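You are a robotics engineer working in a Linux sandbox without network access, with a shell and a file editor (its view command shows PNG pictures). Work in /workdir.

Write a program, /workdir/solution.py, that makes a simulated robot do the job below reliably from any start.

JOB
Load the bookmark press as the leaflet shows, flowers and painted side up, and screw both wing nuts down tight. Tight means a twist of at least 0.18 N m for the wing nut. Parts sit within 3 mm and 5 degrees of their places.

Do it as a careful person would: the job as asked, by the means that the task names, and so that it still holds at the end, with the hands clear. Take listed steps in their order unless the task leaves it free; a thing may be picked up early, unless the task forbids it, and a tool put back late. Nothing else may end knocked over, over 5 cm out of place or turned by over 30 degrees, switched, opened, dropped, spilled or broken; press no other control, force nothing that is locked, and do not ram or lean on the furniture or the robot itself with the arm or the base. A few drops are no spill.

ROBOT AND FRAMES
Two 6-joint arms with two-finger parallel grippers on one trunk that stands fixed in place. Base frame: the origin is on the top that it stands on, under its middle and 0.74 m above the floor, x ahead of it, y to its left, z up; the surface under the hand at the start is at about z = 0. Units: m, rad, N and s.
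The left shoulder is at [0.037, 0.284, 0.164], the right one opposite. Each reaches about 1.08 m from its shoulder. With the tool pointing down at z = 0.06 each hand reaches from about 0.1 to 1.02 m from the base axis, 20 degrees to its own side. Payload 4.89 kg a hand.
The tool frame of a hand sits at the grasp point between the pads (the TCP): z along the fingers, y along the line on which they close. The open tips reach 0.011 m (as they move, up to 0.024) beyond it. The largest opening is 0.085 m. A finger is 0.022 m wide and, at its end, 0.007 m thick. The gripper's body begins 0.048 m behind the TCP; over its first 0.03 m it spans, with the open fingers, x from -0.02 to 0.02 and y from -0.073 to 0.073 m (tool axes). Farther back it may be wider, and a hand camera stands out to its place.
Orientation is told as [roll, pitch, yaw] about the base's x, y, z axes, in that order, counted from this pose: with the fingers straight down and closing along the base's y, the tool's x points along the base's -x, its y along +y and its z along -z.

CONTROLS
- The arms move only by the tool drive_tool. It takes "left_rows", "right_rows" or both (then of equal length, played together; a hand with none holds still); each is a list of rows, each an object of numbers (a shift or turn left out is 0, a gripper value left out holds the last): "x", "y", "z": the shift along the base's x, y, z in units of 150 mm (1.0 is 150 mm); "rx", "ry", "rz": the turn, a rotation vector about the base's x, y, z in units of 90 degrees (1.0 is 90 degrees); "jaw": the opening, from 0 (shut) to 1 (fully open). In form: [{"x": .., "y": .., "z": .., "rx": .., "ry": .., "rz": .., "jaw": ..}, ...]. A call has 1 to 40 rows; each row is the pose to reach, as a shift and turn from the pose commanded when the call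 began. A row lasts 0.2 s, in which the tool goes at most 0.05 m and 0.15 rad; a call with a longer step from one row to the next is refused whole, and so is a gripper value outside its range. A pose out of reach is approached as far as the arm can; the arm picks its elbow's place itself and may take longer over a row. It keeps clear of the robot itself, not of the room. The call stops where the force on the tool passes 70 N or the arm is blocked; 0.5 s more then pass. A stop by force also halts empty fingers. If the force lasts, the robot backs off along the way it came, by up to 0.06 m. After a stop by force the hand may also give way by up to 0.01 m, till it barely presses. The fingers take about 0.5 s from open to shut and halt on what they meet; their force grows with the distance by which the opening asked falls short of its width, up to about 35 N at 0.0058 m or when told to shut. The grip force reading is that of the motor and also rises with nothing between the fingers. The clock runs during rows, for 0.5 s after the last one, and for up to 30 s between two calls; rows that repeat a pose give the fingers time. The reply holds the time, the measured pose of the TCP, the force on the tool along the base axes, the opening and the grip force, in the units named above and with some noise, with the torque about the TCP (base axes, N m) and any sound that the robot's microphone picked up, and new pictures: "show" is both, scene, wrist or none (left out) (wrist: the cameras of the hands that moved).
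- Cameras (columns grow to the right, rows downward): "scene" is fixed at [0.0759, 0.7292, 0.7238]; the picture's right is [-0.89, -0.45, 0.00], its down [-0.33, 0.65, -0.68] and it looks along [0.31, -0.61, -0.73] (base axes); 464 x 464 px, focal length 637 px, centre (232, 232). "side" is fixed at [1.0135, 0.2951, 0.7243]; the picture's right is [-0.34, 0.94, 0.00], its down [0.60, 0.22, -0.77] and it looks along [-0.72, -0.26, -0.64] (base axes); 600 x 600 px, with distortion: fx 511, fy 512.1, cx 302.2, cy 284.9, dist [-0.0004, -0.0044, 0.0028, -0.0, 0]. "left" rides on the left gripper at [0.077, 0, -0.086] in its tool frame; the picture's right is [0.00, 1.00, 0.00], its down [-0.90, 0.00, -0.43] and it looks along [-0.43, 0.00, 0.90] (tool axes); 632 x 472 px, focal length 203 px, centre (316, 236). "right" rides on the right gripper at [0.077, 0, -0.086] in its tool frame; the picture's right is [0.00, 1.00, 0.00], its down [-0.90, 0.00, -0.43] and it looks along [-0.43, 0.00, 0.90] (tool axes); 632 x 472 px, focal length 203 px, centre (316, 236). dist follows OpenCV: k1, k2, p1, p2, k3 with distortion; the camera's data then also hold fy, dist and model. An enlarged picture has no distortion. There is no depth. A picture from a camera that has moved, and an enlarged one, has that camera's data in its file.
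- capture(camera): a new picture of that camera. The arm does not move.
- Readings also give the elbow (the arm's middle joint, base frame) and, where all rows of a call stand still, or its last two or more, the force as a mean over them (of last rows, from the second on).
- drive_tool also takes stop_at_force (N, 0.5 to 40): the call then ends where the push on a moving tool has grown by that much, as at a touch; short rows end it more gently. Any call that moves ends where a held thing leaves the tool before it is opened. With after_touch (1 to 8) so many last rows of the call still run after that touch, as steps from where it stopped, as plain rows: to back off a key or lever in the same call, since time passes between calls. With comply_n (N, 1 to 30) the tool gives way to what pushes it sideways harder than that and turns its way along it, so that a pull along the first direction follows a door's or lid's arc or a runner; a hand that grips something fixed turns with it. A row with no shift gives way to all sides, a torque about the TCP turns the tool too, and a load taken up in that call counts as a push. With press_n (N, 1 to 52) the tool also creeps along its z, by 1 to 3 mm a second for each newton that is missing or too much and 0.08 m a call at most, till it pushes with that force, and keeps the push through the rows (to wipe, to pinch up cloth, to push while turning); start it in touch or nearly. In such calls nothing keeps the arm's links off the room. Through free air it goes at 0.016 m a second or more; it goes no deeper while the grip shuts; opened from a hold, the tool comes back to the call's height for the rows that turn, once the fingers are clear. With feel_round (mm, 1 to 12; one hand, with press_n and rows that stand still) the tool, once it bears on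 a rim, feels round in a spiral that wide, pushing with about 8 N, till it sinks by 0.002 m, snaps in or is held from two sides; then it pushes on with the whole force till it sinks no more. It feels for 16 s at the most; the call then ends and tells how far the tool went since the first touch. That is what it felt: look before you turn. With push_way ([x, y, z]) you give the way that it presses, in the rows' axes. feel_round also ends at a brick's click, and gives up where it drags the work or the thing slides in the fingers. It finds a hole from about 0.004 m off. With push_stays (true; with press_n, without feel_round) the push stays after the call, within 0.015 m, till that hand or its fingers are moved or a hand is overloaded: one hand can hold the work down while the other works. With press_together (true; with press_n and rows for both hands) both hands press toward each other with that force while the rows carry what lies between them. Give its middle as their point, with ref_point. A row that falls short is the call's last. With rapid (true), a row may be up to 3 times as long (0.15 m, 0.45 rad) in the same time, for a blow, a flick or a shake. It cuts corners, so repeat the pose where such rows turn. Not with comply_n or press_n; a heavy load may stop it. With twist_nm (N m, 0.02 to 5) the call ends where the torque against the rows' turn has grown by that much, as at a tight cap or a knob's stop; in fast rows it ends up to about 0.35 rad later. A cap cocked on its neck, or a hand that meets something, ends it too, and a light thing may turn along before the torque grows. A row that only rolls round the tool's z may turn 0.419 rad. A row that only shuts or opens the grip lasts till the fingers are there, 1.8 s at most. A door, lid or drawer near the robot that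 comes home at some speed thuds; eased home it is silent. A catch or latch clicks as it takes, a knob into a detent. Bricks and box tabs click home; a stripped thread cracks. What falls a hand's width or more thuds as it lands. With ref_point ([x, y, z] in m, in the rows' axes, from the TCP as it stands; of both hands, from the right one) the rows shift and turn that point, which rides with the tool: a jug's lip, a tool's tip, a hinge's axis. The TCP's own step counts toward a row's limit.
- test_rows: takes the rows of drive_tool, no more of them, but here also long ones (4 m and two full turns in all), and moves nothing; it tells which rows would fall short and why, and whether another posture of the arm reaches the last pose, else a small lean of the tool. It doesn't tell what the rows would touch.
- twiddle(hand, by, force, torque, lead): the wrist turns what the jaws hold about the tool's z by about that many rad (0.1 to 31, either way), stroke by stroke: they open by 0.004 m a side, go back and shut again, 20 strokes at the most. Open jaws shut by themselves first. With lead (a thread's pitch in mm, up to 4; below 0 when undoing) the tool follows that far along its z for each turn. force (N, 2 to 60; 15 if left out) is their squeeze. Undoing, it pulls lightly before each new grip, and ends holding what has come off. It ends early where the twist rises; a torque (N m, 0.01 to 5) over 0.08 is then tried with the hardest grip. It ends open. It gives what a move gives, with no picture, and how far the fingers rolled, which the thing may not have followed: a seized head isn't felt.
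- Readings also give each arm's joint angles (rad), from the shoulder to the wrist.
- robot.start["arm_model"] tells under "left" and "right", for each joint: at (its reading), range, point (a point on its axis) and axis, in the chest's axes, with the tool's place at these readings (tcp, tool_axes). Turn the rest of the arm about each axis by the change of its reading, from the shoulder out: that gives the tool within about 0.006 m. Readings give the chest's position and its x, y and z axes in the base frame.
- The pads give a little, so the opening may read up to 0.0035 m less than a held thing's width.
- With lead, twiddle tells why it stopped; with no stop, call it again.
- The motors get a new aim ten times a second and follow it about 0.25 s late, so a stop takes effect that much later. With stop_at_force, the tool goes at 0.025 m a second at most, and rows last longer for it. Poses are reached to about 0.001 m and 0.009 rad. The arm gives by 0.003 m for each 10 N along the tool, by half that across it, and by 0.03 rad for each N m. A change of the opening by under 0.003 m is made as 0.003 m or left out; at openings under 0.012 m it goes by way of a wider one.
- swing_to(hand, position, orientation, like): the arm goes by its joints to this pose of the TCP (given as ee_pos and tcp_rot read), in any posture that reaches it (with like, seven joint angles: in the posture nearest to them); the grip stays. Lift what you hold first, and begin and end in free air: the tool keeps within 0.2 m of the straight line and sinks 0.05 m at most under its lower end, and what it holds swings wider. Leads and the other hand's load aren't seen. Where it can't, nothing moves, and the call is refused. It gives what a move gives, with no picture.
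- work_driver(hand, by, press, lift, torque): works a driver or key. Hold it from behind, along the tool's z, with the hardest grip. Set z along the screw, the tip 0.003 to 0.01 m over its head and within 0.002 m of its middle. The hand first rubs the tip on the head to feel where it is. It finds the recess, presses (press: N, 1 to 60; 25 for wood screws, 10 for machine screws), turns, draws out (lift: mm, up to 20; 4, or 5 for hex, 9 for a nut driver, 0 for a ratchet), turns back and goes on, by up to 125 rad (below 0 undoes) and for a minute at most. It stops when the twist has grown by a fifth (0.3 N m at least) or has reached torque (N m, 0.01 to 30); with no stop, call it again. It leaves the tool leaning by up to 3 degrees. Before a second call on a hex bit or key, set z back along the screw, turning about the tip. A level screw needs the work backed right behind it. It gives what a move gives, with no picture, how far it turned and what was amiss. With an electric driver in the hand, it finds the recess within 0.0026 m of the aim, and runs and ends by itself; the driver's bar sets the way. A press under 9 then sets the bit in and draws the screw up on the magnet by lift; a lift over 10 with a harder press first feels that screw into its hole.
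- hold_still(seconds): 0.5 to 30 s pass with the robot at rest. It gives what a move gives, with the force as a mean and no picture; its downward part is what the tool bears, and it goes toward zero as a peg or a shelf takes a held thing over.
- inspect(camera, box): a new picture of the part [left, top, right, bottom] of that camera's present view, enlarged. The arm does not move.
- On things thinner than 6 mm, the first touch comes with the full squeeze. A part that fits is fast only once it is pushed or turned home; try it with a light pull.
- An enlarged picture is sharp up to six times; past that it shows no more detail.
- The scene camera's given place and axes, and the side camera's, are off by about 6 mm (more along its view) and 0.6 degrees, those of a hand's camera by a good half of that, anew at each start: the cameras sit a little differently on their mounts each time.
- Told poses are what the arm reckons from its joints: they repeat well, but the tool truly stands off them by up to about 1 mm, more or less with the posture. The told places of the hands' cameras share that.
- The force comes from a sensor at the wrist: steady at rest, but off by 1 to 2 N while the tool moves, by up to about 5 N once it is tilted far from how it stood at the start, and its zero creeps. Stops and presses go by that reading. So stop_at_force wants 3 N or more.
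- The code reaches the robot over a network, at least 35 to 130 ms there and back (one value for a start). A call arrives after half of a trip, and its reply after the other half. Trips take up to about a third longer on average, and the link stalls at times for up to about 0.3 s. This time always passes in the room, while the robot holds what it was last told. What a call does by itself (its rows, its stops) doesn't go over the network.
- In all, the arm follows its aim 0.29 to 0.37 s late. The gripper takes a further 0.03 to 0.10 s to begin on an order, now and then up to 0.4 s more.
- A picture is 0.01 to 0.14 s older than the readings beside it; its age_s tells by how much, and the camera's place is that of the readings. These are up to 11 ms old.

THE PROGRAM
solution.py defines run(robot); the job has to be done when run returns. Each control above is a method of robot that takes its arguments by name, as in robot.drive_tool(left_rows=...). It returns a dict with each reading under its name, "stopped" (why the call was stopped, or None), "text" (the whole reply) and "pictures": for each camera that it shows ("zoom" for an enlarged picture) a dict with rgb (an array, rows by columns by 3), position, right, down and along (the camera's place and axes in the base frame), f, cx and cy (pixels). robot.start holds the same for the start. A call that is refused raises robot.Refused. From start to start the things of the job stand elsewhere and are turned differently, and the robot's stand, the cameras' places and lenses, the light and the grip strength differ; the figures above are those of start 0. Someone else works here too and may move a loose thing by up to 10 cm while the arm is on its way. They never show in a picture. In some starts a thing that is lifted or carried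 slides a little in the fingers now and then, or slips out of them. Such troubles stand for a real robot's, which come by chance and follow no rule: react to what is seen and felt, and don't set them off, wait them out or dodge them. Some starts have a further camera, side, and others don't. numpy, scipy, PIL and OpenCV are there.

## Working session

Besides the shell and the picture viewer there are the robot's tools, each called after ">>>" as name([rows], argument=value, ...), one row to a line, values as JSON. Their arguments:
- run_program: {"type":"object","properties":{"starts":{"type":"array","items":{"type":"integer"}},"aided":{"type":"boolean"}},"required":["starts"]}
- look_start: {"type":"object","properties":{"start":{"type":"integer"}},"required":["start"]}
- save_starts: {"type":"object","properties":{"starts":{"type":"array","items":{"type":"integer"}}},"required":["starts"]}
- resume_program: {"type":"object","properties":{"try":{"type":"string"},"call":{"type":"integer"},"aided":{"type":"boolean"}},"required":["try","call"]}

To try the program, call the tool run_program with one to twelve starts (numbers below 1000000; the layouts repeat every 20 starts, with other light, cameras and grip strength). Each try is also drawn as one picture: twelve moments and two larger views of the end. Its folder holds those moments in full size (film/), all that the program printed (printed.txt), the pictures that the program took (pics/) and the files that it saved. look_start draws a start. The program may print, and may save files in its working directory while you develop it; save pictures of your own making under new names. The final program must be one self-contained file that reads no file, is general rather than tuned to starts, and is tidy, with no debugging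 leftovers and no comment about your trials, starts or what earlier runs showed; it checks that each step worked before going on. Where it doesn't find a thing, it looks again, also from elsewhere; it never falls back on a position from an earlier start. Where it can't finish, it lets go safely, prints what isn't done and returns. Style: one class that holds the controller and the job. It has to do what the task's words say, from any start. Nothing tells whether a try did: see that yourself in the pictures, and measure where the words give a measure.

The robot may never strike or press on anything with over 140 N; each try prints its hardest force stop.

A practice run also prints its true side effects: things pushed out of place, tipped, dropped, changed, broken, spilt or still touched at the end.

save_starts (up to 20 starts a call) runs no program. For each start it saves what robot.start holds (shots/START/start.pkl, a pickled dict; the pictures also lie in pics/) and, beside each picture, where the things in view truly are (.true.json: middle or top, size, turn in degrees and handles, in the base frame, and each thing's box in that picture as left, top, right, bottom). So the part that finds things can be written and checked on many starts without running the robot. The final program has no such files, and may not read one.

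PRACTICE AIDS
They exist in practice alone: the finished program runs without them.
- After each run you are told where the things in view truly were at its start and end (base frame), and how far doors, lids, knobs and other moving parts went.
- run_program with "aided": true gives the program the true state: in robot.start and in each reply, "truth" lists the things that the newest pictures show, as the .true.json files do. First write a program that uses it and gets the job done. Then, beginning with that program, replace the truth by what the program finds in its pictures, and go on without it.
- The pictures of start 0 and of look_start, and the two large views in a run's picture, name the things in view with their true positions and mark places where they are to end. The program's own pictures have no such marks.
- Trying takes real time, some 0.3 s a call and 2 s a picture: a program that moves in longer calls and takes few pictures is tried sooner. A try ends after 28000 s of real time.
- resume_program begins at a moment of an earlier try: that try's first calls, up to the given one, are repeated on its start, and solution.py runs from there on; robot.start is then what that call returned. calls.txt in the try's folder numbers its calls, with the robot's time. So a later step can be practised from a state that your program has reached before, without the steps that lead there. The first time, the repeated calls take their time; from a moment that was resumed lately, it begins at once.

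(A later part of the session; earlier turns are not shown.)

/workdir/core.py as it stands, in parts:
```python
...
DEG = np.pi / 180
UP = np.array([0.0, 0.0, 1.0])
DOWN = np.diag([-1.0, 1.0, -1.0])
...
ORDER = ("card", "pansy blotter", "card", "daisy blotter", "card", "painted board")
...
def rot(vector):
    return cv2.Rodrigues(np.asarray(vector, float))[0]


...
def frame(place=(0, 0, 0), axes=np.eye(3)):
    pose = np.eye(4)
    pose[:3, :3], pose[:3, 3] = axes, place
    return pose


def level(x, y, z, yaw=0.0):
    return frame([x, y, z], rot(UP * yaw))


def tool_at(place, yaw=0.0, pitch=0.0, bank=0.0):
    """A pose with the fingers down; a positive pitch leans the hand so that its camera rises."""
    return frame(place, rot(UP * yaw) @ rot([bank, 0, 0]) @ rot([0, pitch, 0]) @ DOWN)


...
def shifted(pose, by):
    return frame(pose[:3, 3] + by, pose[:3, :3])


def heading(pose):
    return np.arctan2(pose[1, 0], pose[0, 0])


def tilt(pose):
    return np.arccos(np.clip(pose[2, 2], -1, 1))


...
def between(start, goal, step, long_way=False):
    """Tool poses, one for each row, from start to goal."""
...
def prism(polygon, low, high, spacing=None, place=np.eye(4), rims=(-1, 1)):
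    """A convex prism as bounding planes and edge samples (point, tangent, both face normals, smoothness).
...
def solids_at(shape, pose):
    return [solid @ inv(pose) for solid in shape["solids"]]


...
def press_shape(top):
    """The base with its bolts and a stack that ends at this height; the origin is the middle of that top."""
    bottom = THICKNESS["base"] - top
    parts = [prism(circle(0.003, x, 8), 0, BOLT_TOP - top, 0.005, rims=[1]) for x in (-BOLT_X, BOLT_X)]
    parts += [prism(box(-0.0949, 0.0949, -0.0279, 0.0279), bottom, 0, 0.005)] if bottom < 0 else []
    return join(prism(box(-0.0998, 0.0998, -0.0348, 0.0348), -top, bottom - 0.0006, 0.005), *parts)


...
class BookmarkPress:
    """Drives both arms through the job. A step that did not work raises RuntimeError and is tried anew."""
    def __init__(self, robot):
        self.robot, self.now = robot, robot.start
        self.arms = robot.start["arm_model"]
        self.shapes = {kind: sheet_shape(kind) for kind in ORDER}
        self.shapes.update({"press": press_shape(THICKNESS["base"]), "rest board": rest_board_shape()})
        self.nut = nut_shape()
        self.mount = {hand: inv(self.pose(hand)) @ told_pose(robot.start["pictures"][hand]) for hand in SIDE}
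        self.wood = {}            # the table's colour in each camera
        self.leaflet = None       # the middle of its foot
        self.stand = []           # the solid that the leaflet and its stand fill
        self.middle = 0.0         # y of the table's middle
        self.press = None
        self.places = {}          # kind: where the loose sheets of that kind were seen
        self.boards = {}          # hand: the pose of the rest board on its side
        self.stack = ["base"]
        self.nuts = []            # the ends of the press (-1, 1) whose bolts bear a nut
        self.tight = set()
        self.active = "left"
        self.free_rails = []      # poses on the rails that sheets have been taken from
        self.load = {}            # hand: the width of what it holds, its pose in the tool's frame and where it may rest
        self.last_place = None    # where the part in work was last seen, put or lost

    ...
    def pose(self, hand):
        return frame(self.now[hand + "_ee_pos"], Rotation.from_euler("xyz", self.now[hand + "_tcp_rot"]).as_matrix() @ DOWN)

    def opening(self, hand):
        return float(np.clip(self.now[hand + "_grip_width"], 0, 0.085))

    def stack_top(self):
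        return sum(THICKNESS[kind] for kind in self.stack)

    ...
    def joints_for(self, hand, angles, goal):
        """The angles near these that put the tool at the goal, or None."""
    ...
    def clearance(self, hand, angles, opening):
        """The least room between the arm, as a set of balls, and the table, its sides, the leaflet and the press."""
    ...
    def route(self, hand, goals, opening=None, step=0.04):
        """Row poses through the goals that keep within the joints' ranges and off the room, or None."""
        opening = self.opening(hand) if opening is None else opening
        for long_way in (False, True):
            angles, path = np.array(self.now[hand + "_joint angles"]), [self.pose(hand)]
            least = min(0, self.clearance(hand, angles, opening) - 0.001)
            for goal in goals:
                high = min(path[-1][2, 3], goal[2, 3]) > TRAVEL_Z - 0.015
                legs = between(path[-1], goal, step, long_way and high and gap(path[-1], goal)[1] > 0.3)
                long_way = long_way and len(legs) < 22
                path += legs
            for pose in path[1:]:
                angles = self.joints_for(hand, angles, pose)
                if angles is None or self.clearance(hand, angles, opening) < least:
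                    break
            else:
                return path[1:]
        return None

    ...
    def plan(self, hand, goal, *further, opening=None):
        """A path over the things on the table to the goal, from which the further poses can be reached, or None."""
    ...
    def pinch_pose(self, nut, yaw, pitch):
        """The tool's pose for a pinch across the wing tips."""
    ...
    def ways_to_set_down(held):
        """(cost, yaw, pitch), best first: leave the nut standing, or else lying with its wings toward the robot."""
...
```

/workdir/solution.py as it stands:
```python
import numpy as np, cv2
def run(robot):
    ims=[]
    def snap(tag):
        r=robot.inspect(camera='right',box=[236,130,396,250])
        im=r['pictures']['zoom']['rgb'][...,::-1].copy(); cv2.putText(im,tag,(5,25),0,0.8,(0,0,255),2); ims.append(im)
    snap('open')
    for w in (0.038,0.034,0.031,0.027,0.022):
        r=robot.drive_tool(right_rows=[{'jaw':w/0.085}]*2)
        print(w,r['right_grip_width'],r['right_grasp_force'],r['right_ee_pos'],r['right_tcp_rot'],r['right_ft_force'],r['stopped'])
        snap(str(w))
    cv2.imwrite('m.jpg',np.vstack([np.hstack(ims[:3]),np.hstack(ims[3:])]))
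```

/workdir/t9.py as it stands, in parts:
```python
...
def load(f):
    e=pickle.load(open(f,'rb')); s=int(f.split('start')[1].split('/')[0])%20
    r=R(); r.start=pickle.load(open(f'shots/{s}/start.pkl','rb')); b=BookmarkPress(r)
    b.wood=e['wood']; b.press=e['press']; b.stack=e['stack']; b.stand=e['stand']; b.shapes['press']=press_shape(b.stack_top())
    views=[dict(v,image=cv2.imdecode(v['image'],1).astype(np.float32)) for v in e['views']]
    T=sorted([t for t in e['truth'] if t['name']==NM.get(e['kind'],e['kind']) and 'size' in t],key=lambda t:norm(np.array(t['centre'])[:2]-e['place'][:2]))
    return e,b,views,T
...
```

>>> resume_program(try="030_start11", call=614)

```text
start 11: the program ran to its end; ended at 797 s after 11 calls; force stops 0; side effects: fp nut1 is still touched; picture: runs/031_start11/film.png
truly, at the start (base frame, m): bookmark press base middle [0.329, -0.005, 0.031], turned -142.0 degrees; corrugated card middle [0.328, 0.192, 0.021], turned -2.0 degrees; pansy blotter middle [0.376, -0.353, 0.022], turned 11.0 degrees; corrugated card middle [0.36, -0.27, 0.021], turned 11.0 degrees; daisy blotter middle [0.335, 0.36, 0.022], turned -2.0 degrees; corrugated card middle [0.332, 0.276, 0.021], turned -2.0 degrees; painted press board middle [0.345, -0.188, 0.025], turned 11.0 degrees; wing nut middle [0.461, 0.115, 0.007], turned -151.0 degrees; wing nut middle [0.231, -0.36, 0.016], turned 126.0 degrees; bookmark press leaflet middle [0.607, 0.0, 0.133], turned -90.0 degrees; blotter rest board middle [0.328, -0.276, 0.01], turned -79.0 degrees; card rest board middle [0.299, 0.278, 0.01], turned -92.0 degrees
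truly, at the end (base frame, m): bookmark press base middle [0.328, -0.003, 0.031], turned -143.0 degrees; corrugated card middle [0.328, -0.002, 0.04], turned 37.0 degrees; pansy blotter middle [0.328, -0.002, 0.026], turned 37.0 degrees; corrugated card middle [0.328, -0.002, 0.022], turned 37.0 degrees; daisy blotter middle [0.328, -0.002, 0.035], turned 37.0 degrees; corrugated card middle [0.328, -0.002, 0.031], turned 37.0 degrees; painted press board middle [0.327, -0.002, 0.048], turned 37.0 degrees; wing nut middle [0.39, 0.044, 0.063], turned 122.0 degrees; wing nut middle [0.233, -0.36, 0.017], turned 145.0 degrees; blotter rest board middle [0.328, -0.276, 0.01], turned -79.0 degrees
0.038 0.0379 0.1 [0.2394, -0.3565, 0.0368] [0.006, -0.351, -2.327] [-0.7, -1.1, 0.4] None
0.034 0.034 0.0 [0.2394, -0.3565, 0.0367] [0.006, -0.351, -2.327] [-0.6, -1.1, 0.4] None
0.031 0.0312 0.0 [0.2394, -0.3566, 0.0367] [0.006, -0.351, -2.327] [-0.6, -1.4, 0.3] None
0.027 0.0268 1.6 [0.2402, -0.3565, 0.0375] [0.005, -0.347, -2.327] [0.8, -1.4, 1.8] stopped in row 2 (right hand): the held thing left the tool; the commanded pose is now the measured one
0.022 0.0216 3.4 [0.2408, -0.3565, 0.0384] [0.005, -0.347, -2.327] [1.4, -1.2, 4.3] None
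```

View /workdir/runs/031_start11/m.jpg

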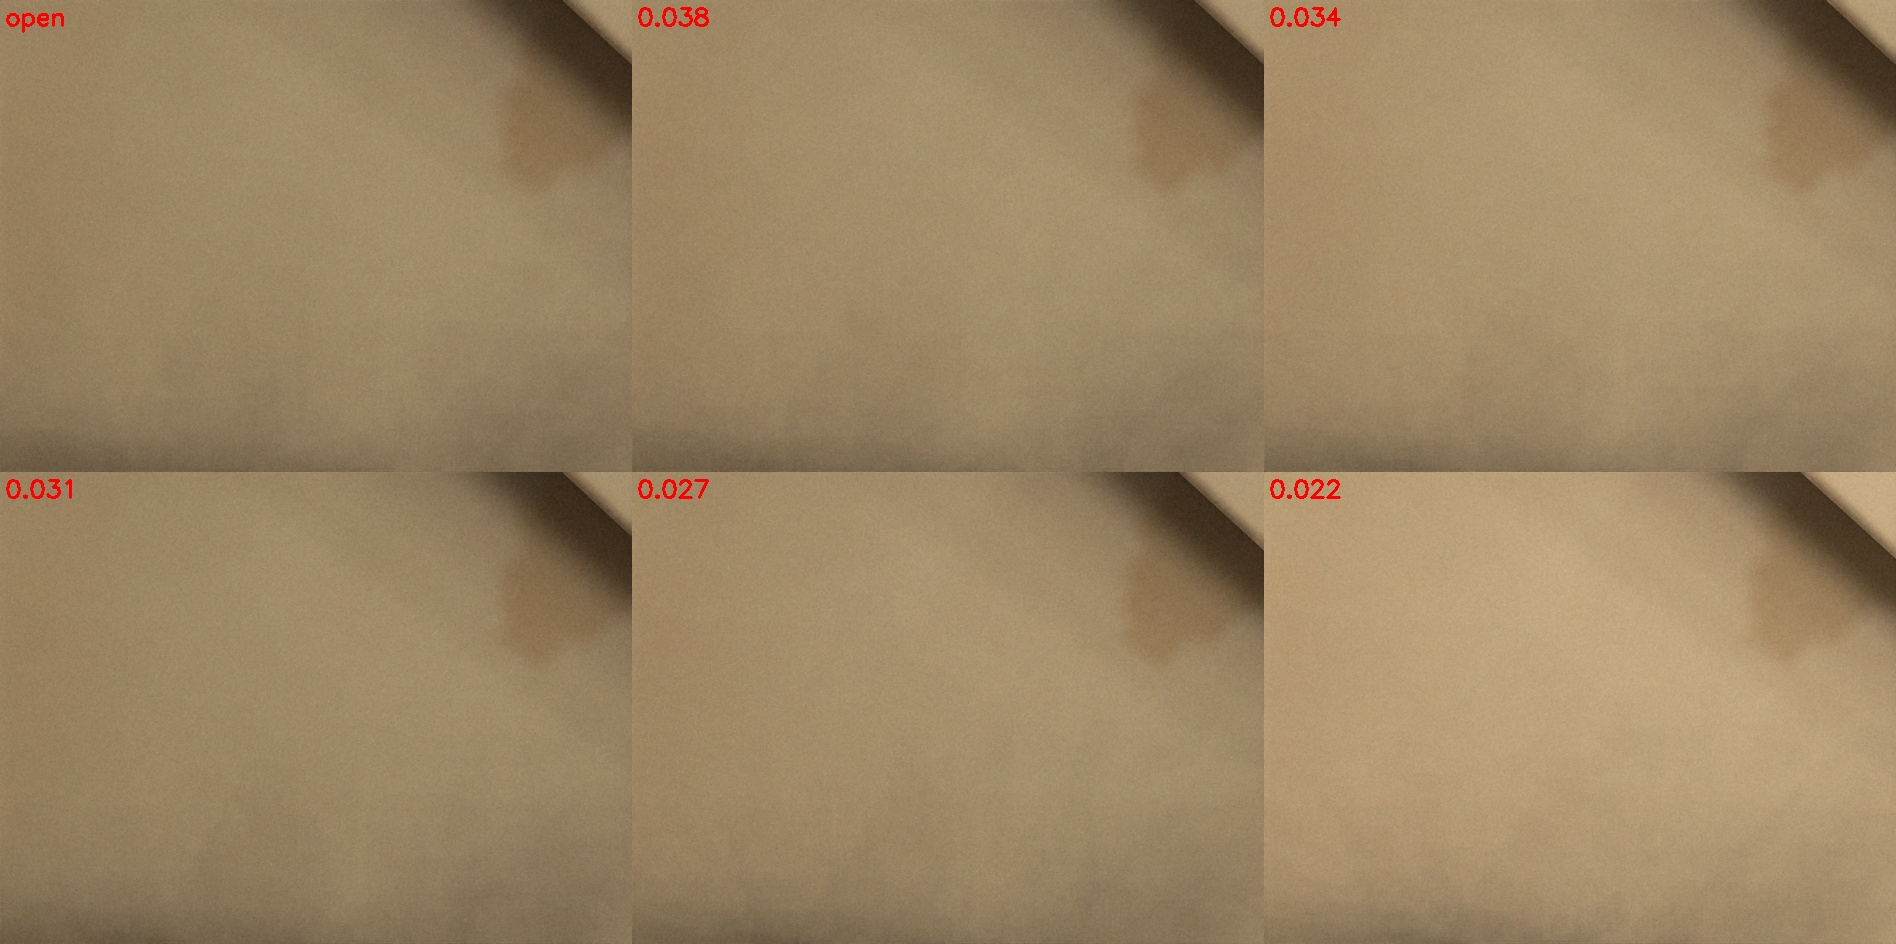

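```bash
cd /workdir && sed -i 's/box=\[236,130,396,250\]/box=[262,238,370,319]/; s/cv2.imwrite(.m.jpg.,\(.*\))$/cv2.imwrite("m.jpg",cv2.resize(\1,None,fx=0.7,fy=0.7))/' solution.py && tail -2 solution.py
```

```text
        snap(str(w))
    cv2.imwrite("m.jpg",cv2.resize(np.vstack([np.hstack(ims[:3]),np.hstack(ims[3:])]),None,fx=0.7,fy=0.7))
```

>>> resume_program(try="030_start11", call=614)

```text
start 11: the program ran to its end; ended at 797 s after 11 calls; force stops 0; side effects: fp nut1 is still touched; picture: runs/032_start11/film.png
truly, at the start (base frame, m): bookmark press base middle [0.329, -0.005, 0.031], turned -142.0 degrees; corrugated card middle [0.328, 0.192, 0.021], turned -2.0 degrees; pansy blotter middle [0.376, -0.353, 0.022], turned 11.0 degrees; corrugated card middle [0.36, -0.27, 0.021], turned 11.0 degrees; daisy blotter middle [0.335, 0.36, 0.022], turned -2.0 degrees; corrugated card middle [0.332, 0.276, 0.021], turned -2.0 degrees; painted press board middle [0.345, -0.188, 0.025], turned 11.0 degrees; wing nut middle [0.461, 0.115, 0.007], turned -151.0 degrees; wing nut middle [0.231, -0.36, 0.016], turned 126.0 degrees; bookmark press leaflet middle [0.607, 0.0, 0.133], turned -90.0 degrees; blotter rest board middle [0.328, -0.276, 0.01], turned -79.0 degrees; card rest board middle [0.299, 0.278, 0.01], turned -92.0 degrees
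truly, at the end (base frame, m): bookmark press base middle [0.328, -0.003, 0.031], turned -143.0 degrees; corrugated card middle [0.328, -0.002, 0.04], turned 37.0 degrees; pansy blotter middle [0.328, -0.002, 0.026], turned 37.0 degrees; corrugated card middle [0.328, -0.002, 0.022], turned 37.0 degrees; daisy blotter middle [0.328, -0.002, 0.035], turned 37.0 degrees; corrugated card middle [0.328, -0.002, 0.031], turned 37.0 degrees; painted press board middle [0.327, -0.002, 0.048], turned 37.0 degrees; wing nut middle [0.39, 0.044, 0.063], turned 122.0 degrees; wing nut middle [0.233, -0.36, 0.017], turned 145.0 degrees; blotter rest board middle [0.328, -0.276, 0.01], turned -79.0 degrees
0.038 0.0379 0.1 [0.2394, -0.3565, 0.0368] [0.006, -0.351, -2.327] [-0.9, -1.2, 0.5] None
0.034 0.034 0.0 [0.2394, -0.3565, 0.0367] [0.006, -0.351, -2.327] [-0.6, -1.1, 0.4] None
0.031 0.0312 0.0 [0.2394, -0.3566, 0.0367] [0.006, -0.351, -2.327] [-0.6, -1.4, 0.3] None
0.027 0.0268 1.6 [0.2402, -0.3565, 0.0375] [0.005, -0.347, -2.327] [0.8, -1.4, 1.8] stopped in row 2 (right hand): the held thing left the tool; the commanded pose is now the measured one
0.022 0.0216 3.4 [0.2408, -0.3565, 0.0384] [0.005, -0.347, -2.327] [1.4, -1.2, 4.3] None
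```

View /workdir/runs/032_start11/m.jpg

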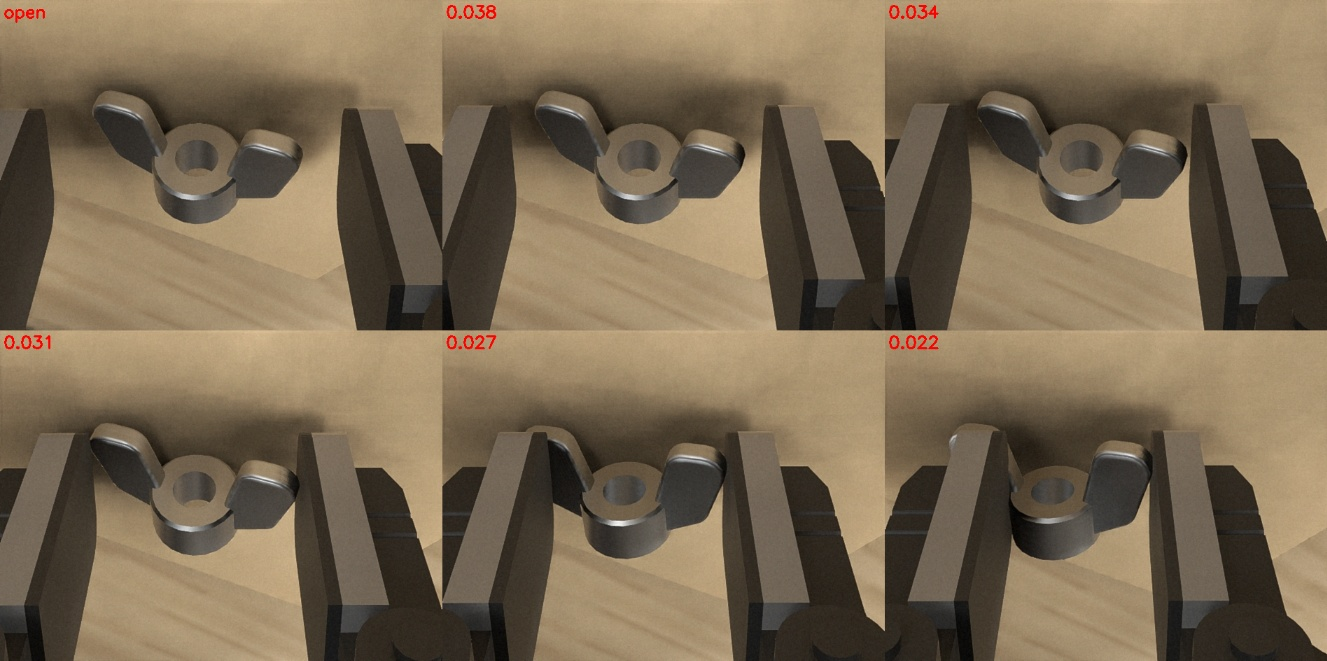

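```bash
cd /workdir && cat > fake.py <<'EOF'
import pickle, numpy as np
from core import *
class Fake:
    class Refused(Exception): pass
    def __init__(s,n): s.start=pickle.load(open(f'shots/{n}/start.pkl','rb'))
    def test_rows(s,**k): return {'text':''}
def make(n,press,leaf,boards):
    b=BookmarkPress(Fake(n)); b.now=dict(b.now)
    b.press=level(*press[:2],0,press[2]*DEG); b.stack=['base',*ORDER]; b.shapes['press']=press_shape(b.stack_top())
    b.leaflet=level(*leaf,0); wedge = prism(np.array([[0, 0], [0.2, 0], [0.2, 0.27], [0.155, 0.27]]), -0.22, 0.22)
    b.stand = solids_at(wedge, b.leaflet @ frame(axes=rot([np.pi / 2, 0, 0])))
    b.boards={h:level(x,y,0,a*DEG)@level(0.033,0,0) for h,(x,y,a) in zip(('left','right'),boards)}
    b.middle=np.mean([v[1,3] for v in b.boards.values()]); b.places={}
    return b
def put(b,hand,goal):
    a=np.array(b.now[hand+'_joint angles'])
    for p in between(b.pose(hand),goal,0.03): a=b.joints_for(hand,a,p)
    b.now[hand+'_joint angles']=a; b.now[hand+'_ee_pos']=goal[:3,3]; b.now[hand+'_tcp_rot']=Rotation.from_matrix(goal[:3,:3]@DOWN).as_euler('xyz'); b.now[hand+'_grip_width']=0.044
EOF
cat > /tmp/t.py <<'EOF'
import sys; sys.path.insert(0,'/workdir')
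from fake import *
print(pickle.load(open('shots/3/start.pkl','rb'))['arm_model']['right']['range'])
for n,pr,lf,bo,nut in ((3,(0.352,0.046,-46),(0.51,0.073),((0.303,0.335,0),(0.325,-0.233,15)),frame([.3665,-.3049,.0156],rot(UP*-86.6*DEG)@rot([116.7*DEG,0,0]))),
   (11,(0.328,0,37),(0.507,0),((0.299,0.278,-2),(0.328,-0.276,11)),frame([.2349,-.3619,.0168],rot(UP*137*DEG)@rot([90.9*DEG,0,0])@rot([0,0,19*DEG])))):
    b=make(n,pr,lf,bo); put(b,'right',tool_at([.35,-.33,.17],55*DEG))
    for side in (-1,1):
        for pitch in (0,-20,20,35):
            p=b.pinch_pose(nut,heading(nut)+side*np.pi/2,pitch*DEG); held=inv(p)@nut
            a=np.array(b.now['right_joint angles'])
            for q in between(b.pose('right'),p,0.03): a=None if a is None else b.joints_for('right',a,q)
            print(n,side,pitch,round(tilt(held)/DEG),np.round(b.ways_to_set_down(held)[0],1),b.plan('right',shifted(p,.04*UP),p,opening=.044) is not None, None if a is None else (a.round(2),round(b.clearance('right',a,.044),3)))
EOF
python3 /tmp/t.py
```

```text
[[-2.96706, 2.96706], [-1.65806, 1.95477], [0.0, 0.0], [0.03491, 2.86234], [-1.15192, 4.76475], [-2.96706, 2.96706], [-3.05433, 3.05433]]
3 -1 0 63 [180.5   0.   -0.3] True None
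3 -1 -20 43 [197.5   0.   -0.3] False None
3 -1 20 83 [162.5   0.   -0.3] True None
3 -1 35 98 [163.4   0.    0. ] False None
3 1 0 63 [106.1   0.    0.7] True (array([-0.06, -0.11,  0.  ,  2.59,  2.48,  1.57, -0.12]), np.float64(0.04))
3 1 -20 83 [33.7  0.   1.2] True (array([-0.11, -0.13,  0.  ,  2.84,  3.05,  1.51, -0.16]), np.float64(0.04))
3 1 20 43 [108.1   0.    1. ] True (array([-0.04,  0.05,  0.  ,  2.35,  2.06,  1.6 , -0.09]), np.float64(0.04))
3 1 35 28 [111.    0.    1.2] True (array([-0.02,  0.22,  0.  ,  2.17,  1.78,  1.62, -0.07]), np.float64(0.034))
11 -1 0 89 [163.5   0.   -0.2] False None
11 -1 -20 69 [174.7   1.6  -0.3] False None
11 -1 20 109 [163.5   0.    0.2] True (array([-0.05, -0.35,  0.  ,  2.7 ,  2.12,  1.83, -0.83]), np.float64(0.04))
11 -1 35 124 [163.2   0.    0.3] True (array([ 0.12, -0.09,  0.  ,  2.55,  1.97,  1.95, -0.6 ]), np.float64(0.034))
11 1 0 89 [27.9  0.   1.2] False None
11 1 -20 109 [8.  0.  1.2] True None
11 1 20 69 [106.3   0.    0.5] False None
11 1 35 54 [108.    0.    0.9] False None
```

```bash
cd /workdir && cat mont.py | head -20; ls runs/030_start1 | grep best_nut | tr '\n' ' '
```

```text
import cv2,sys,numpy as np
def mont(files,out,cols=3,h=None,scale=1):
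    ims=[cv2.imread(f) if isinstance(f,str) else f for f in files]
    if h: ims=[cv2.resize(i,(int(i.shape[1]*h/i.shape[0]),h),interpolation=cv2.INTER_AREA if h<i.shape[0] else cv2.INTER_CUBIC) for i in ims]
    H=max(i.shape[0] for i in ims);W=max(i.shape[1] for i in ims)
    rows=(len(ims)+cols-1)//cols
    M=np.zeros((rows*H,cols*W,3),np.uint8)
    for k,i in enumerate(ims):
        M[k//cols*H:k//cols*H+i.shape[0],k%cols*W:k%cols*W+i.shape[1]]=i
    cv2.imwrite(out,M)
if __name__=='__main__':
    mont(sys.argv[4:],sys.argv[1],int(sys.argv[2]),int(sys.argv[3]) or None)
o150_best_nut.jpg o151_best_nut.jpg o152_best_nut.jpg o153_best_nut.jpg o154_best_nut.jpg o155_best_nut.jpg o156_best_nut.jpg o159_best_nut.jpg o160_best_nut.jpg o161_best_nut.jpg o162_best_nut.jpg o163_best_nut.jpg o164_best_nut.jpg o165_best_nut.jpg o166_best_nut.jpg o167_best_nut.jpg o168_best_nut.jpg o169_best_nut.jpg o170_best_nut.jpg o171_best_nut.jpg o172_best_nut.jpg o173_best_nut.jpg o174_best_nut.jpg o175_best_nut.jpg o176_best_nut.jpg o177_best_nut.jpg o178_best_nut.jpg o179_best_nut.jpg o180_best_nut.jpg o181_best_nut.jpg o182_best_nut.jpg o183_best_nut.jpg o184_best_nut.jpg o185_best_nut.jpg o186_best_nut.jpg o187_best_nut.jpg o188_best_nut.jpg o189_best_nut.jpg o190_best_nut.jpg o191_best_nut.jpg 
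```

```bash
cd /workdir && ls runs/030_start1 | grep best_nut | wc -l; python3 mont.py v/m1.jpg 4 260 runs/030_start1/o1{61,63,65,66,67,68,70,73}_best_nut.jpg
```

```text
40
```

View /workdir/v/m1.jpg

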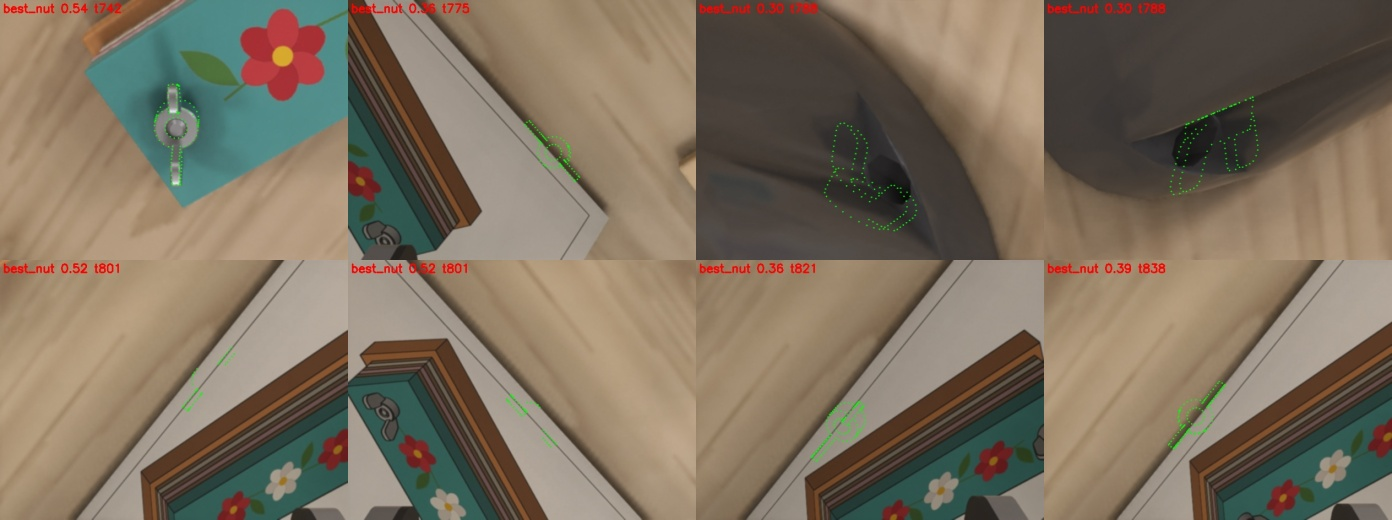

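```bash
cd /workdir && for r in 030_start11 030_start4; do grep "press_n': 25\|screw_down\|twist_nm.*stopped\|TRUTH bookmark" runs/$r/log.txt | awk '/screw_down/{f=1} f' | sed 's/{.press_n.: 25}//; s/^ *//' | cut -c1-110 | head -34; done
```

```text
481.4 screw_down left [390.3 43.6 67.2 h4.8 t0.2] 1.658 False
. 610.5   [0.39, 0.0439, 0.0868] -0.04 F [-6.0, 4.5, 23.2] Mz 0.09 w 0.0032 []
. 611.6   [0.3903, 0.0438, 0.0861] -0.139 F [-5.9, 3.6, 21.9] Mz 0.11 w 0.0032 []
. 612.7   [0.3903, 0.0438, 0.0861] -0.237 F [-7.0, 4.5, 25.3] Mz 0.15 w 0.0032 []
. 613.8   [0.3903, 0.0438, 0.086] -0.337 F [-5.5, 2.3, 24.9] Mz 0.17 w 0.0032 []
. 614.9   [0.3904, 0.0437, 0.086] -0.44 F [-5.4, 2.1, 24.8] Mz 0.2 w 0.0032 []
. 615.9   [0.3904, 0.0437, 0.086] -0.54 F [-5.4, 2.0, 24.6] Mz 0.24 w 0.0036 []
. 617.0   [0.3904, 0.0436, 0.0859] -0.634 F [-5.3, 2.0, 24.7] Mz 0.26 w 0.0036 []
. 618.1   [0.3905, 0.0435, 0.0859] -0.733 F [-6.0, 2.3, 24.4] Mz 0.33 w 0.0036 []
. 619.2   [0.3905, 0.0435, 0.0859] -0.834 F [-5.4, 1.9, 24.6] Mz 0.37 w 0.0036 []
. 620.3   [0.3906, 0.0435, 0.0859] -0.93 F [-5.6, 2.2, 24.6] Mz 0.39 w 0.0036 []
. 621.4   [0.3907, 0.0436, 0.0859] -1.028 F [-4.6, 1.4, 24.2] Mz 0.51 w 0.004 []
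TRUTH bookmark press base (0.328, -0.003, 0.031) -143.0 0
TRUTH bookmark press base (0.328, -0.004, 0.031) -143.0 0
889.0 screw_down right [265.2 -50.7 67.9 h4.9 t0.5] 1.658 False
. 1011.7   [0.2649, -0.0512, 0.0881] -0.447 F [-5.4, -5.5, 24.1] Mz 0.18 w 0.0032 []
. 1012.8   [0.2649, -0.0512, 0.0878] -0.546 F [-5.8, -5.5, 24.2] Mz 0.21 w 0.0032 []
. 1013.8   [0.2649, -0.0511, 0.0876] -0.642 F [-6.4, -5.7, 24.2] Mz 0.25 w 0.0036 []
. 1014.9   [0.265, -0.0509, 0.0874] -0.744 F [-5.5, -6.4, 24.2] Mz 0.31 w 0.0036 []
. 1016.0   [0.2651, -0.0509, 0.0869] -0.841 F [-5.1, -5.6, 24.5] Mz 0.36 w 0.0036 []
. 1017.1   [0.265, -0.051, 0.0866] -0.939 F [-6.5, -5.3, 24.7] Mz 0.41 w 0.0036 []
. 1018.1   [0.265, -0.0509, 0.0864] -1.039 F [-5.6, -5.4, 22.1] Mz 0.47 w 0.0036 []
TRUTH bookmark press base (0.329, -0.005, 0.031) -144.0 0
1038.4 screw_down right [391.8 40.5 61.9 h121.2 t0.5] 1.658 True
. 1052.8   [0.3919, 0.0408, 0.0879] -1.112 F [-2.0, -2.8, 23.6] Mz 0.46 w 0.0036 []
TRUTH bookmark press base (0.328, -0.003, 0.031) -146.0 0
1083.0 screw_down right [391.8 40.9 62.1 h116.9 t0.3] 1.658 False
. 1100.8   [0.3921, 0.0416, 0.0873] -1.19 F [-4.1, -4.2, 23.3] Mz 0.45 w 0.0036 []
TRUTH bookmark press base (0.327, 0.001, 0.031) -149.0 0
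514.5 screw_down right [414.4 29.0 67.1 h4.9 t0.3] 1.658 False
. 657.4   [0.4146, 0.029, 0.0887] -0.246 F [-4.8, -4.9, 24.1] Mz 0.08 w 0.0032 []
. 658.5   [0.4146, 0.029, 0.0886] -0.349 F [-4.8, -5.0, 24.1] Mz 0.14 w 0.0032 []
. 659.6   [0.4146, 0.029, 0.0883] -0.447 F [-4.8, -5.4, 23.9] Mz 0.19 w 0.0032 []
. 660.7   [0.4146, 0.029, 0.0881] -0.543 F [-4.6, -5.2, 24.4] Mz 0.23 w 0.0036 []
. 661.8   [0.4148, 0.0292, 0.0881] -0.644 F [-5.3, -5.2, 23.9] Mz 0.23 w 0.0036 []
. 662.9   [0.4148, 0.0292, 0.088] -0.742 F [-4.9, -5.6, 24.4] Mz 0.27 w 0.0036 []
. 664.0   [0.4148, 0.0292, 0.088] -0.841 F [-5.6, -5.4, 24.4] Mz 0.36 w 0.0036 []
. 665.1   [0.4148, 0.0292, 0.088] -0.939 F [-5.1, -5.5, 24.1] Mz 0.41 w 0.0036 []
TRUTH bookmark press base (0.369, 0.092, 0.031) -54.0 0
880.6 screw_down left [322.5 155.1 67.6 h5.6 t0.1] 1.658 False
. 1012.8   [0.3223, 0.1556, 0.0872] -0.507 F [-6.6, 3.9, 25.4] Mz 0.18 w 0.0032 []
. 1013.9   [0.3223, 0.1556, 0.0871] -0.604 F [-6.7, 2.9, 22.9] Mz 0.22 w 0.0036 []
. 1015.0   [0.3224, 0.1556, 0.0869] -0.703 F [-6.6, 3.3, 25.2] Mz 0.28 w 0.0036 []
. 1016.1   [0.3224, 0.1556, 0.0868] -0.803 F [-6.5, 3.6, 25.7] Mz 0.33 w 0.0036 []
. 1017.2   [0.3225, 0.1556, 0.0867] -0.9 F [-6.6, 3.1, 25.6] Mz 0.4 w 0.0036 []
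. 1018.3   [0.3226, 0.1556, 0.0867] -1.002 F [-6.7, 2.8, 25.7] Mz 0.44 w 0.0036 []
TRUTH bookmark press base (0.367, 0.092, 0.031) -55.0 0
1038.8 screw_down left [411.2 27.9 62.1 h126.1 t0.1] 1.658 True
. 1053.7   [0.4115, 0.0278, 0.0886] -1.025 F [-5.4, 3.6, 25.8] Mz 0.43 w 0.0036 []
```

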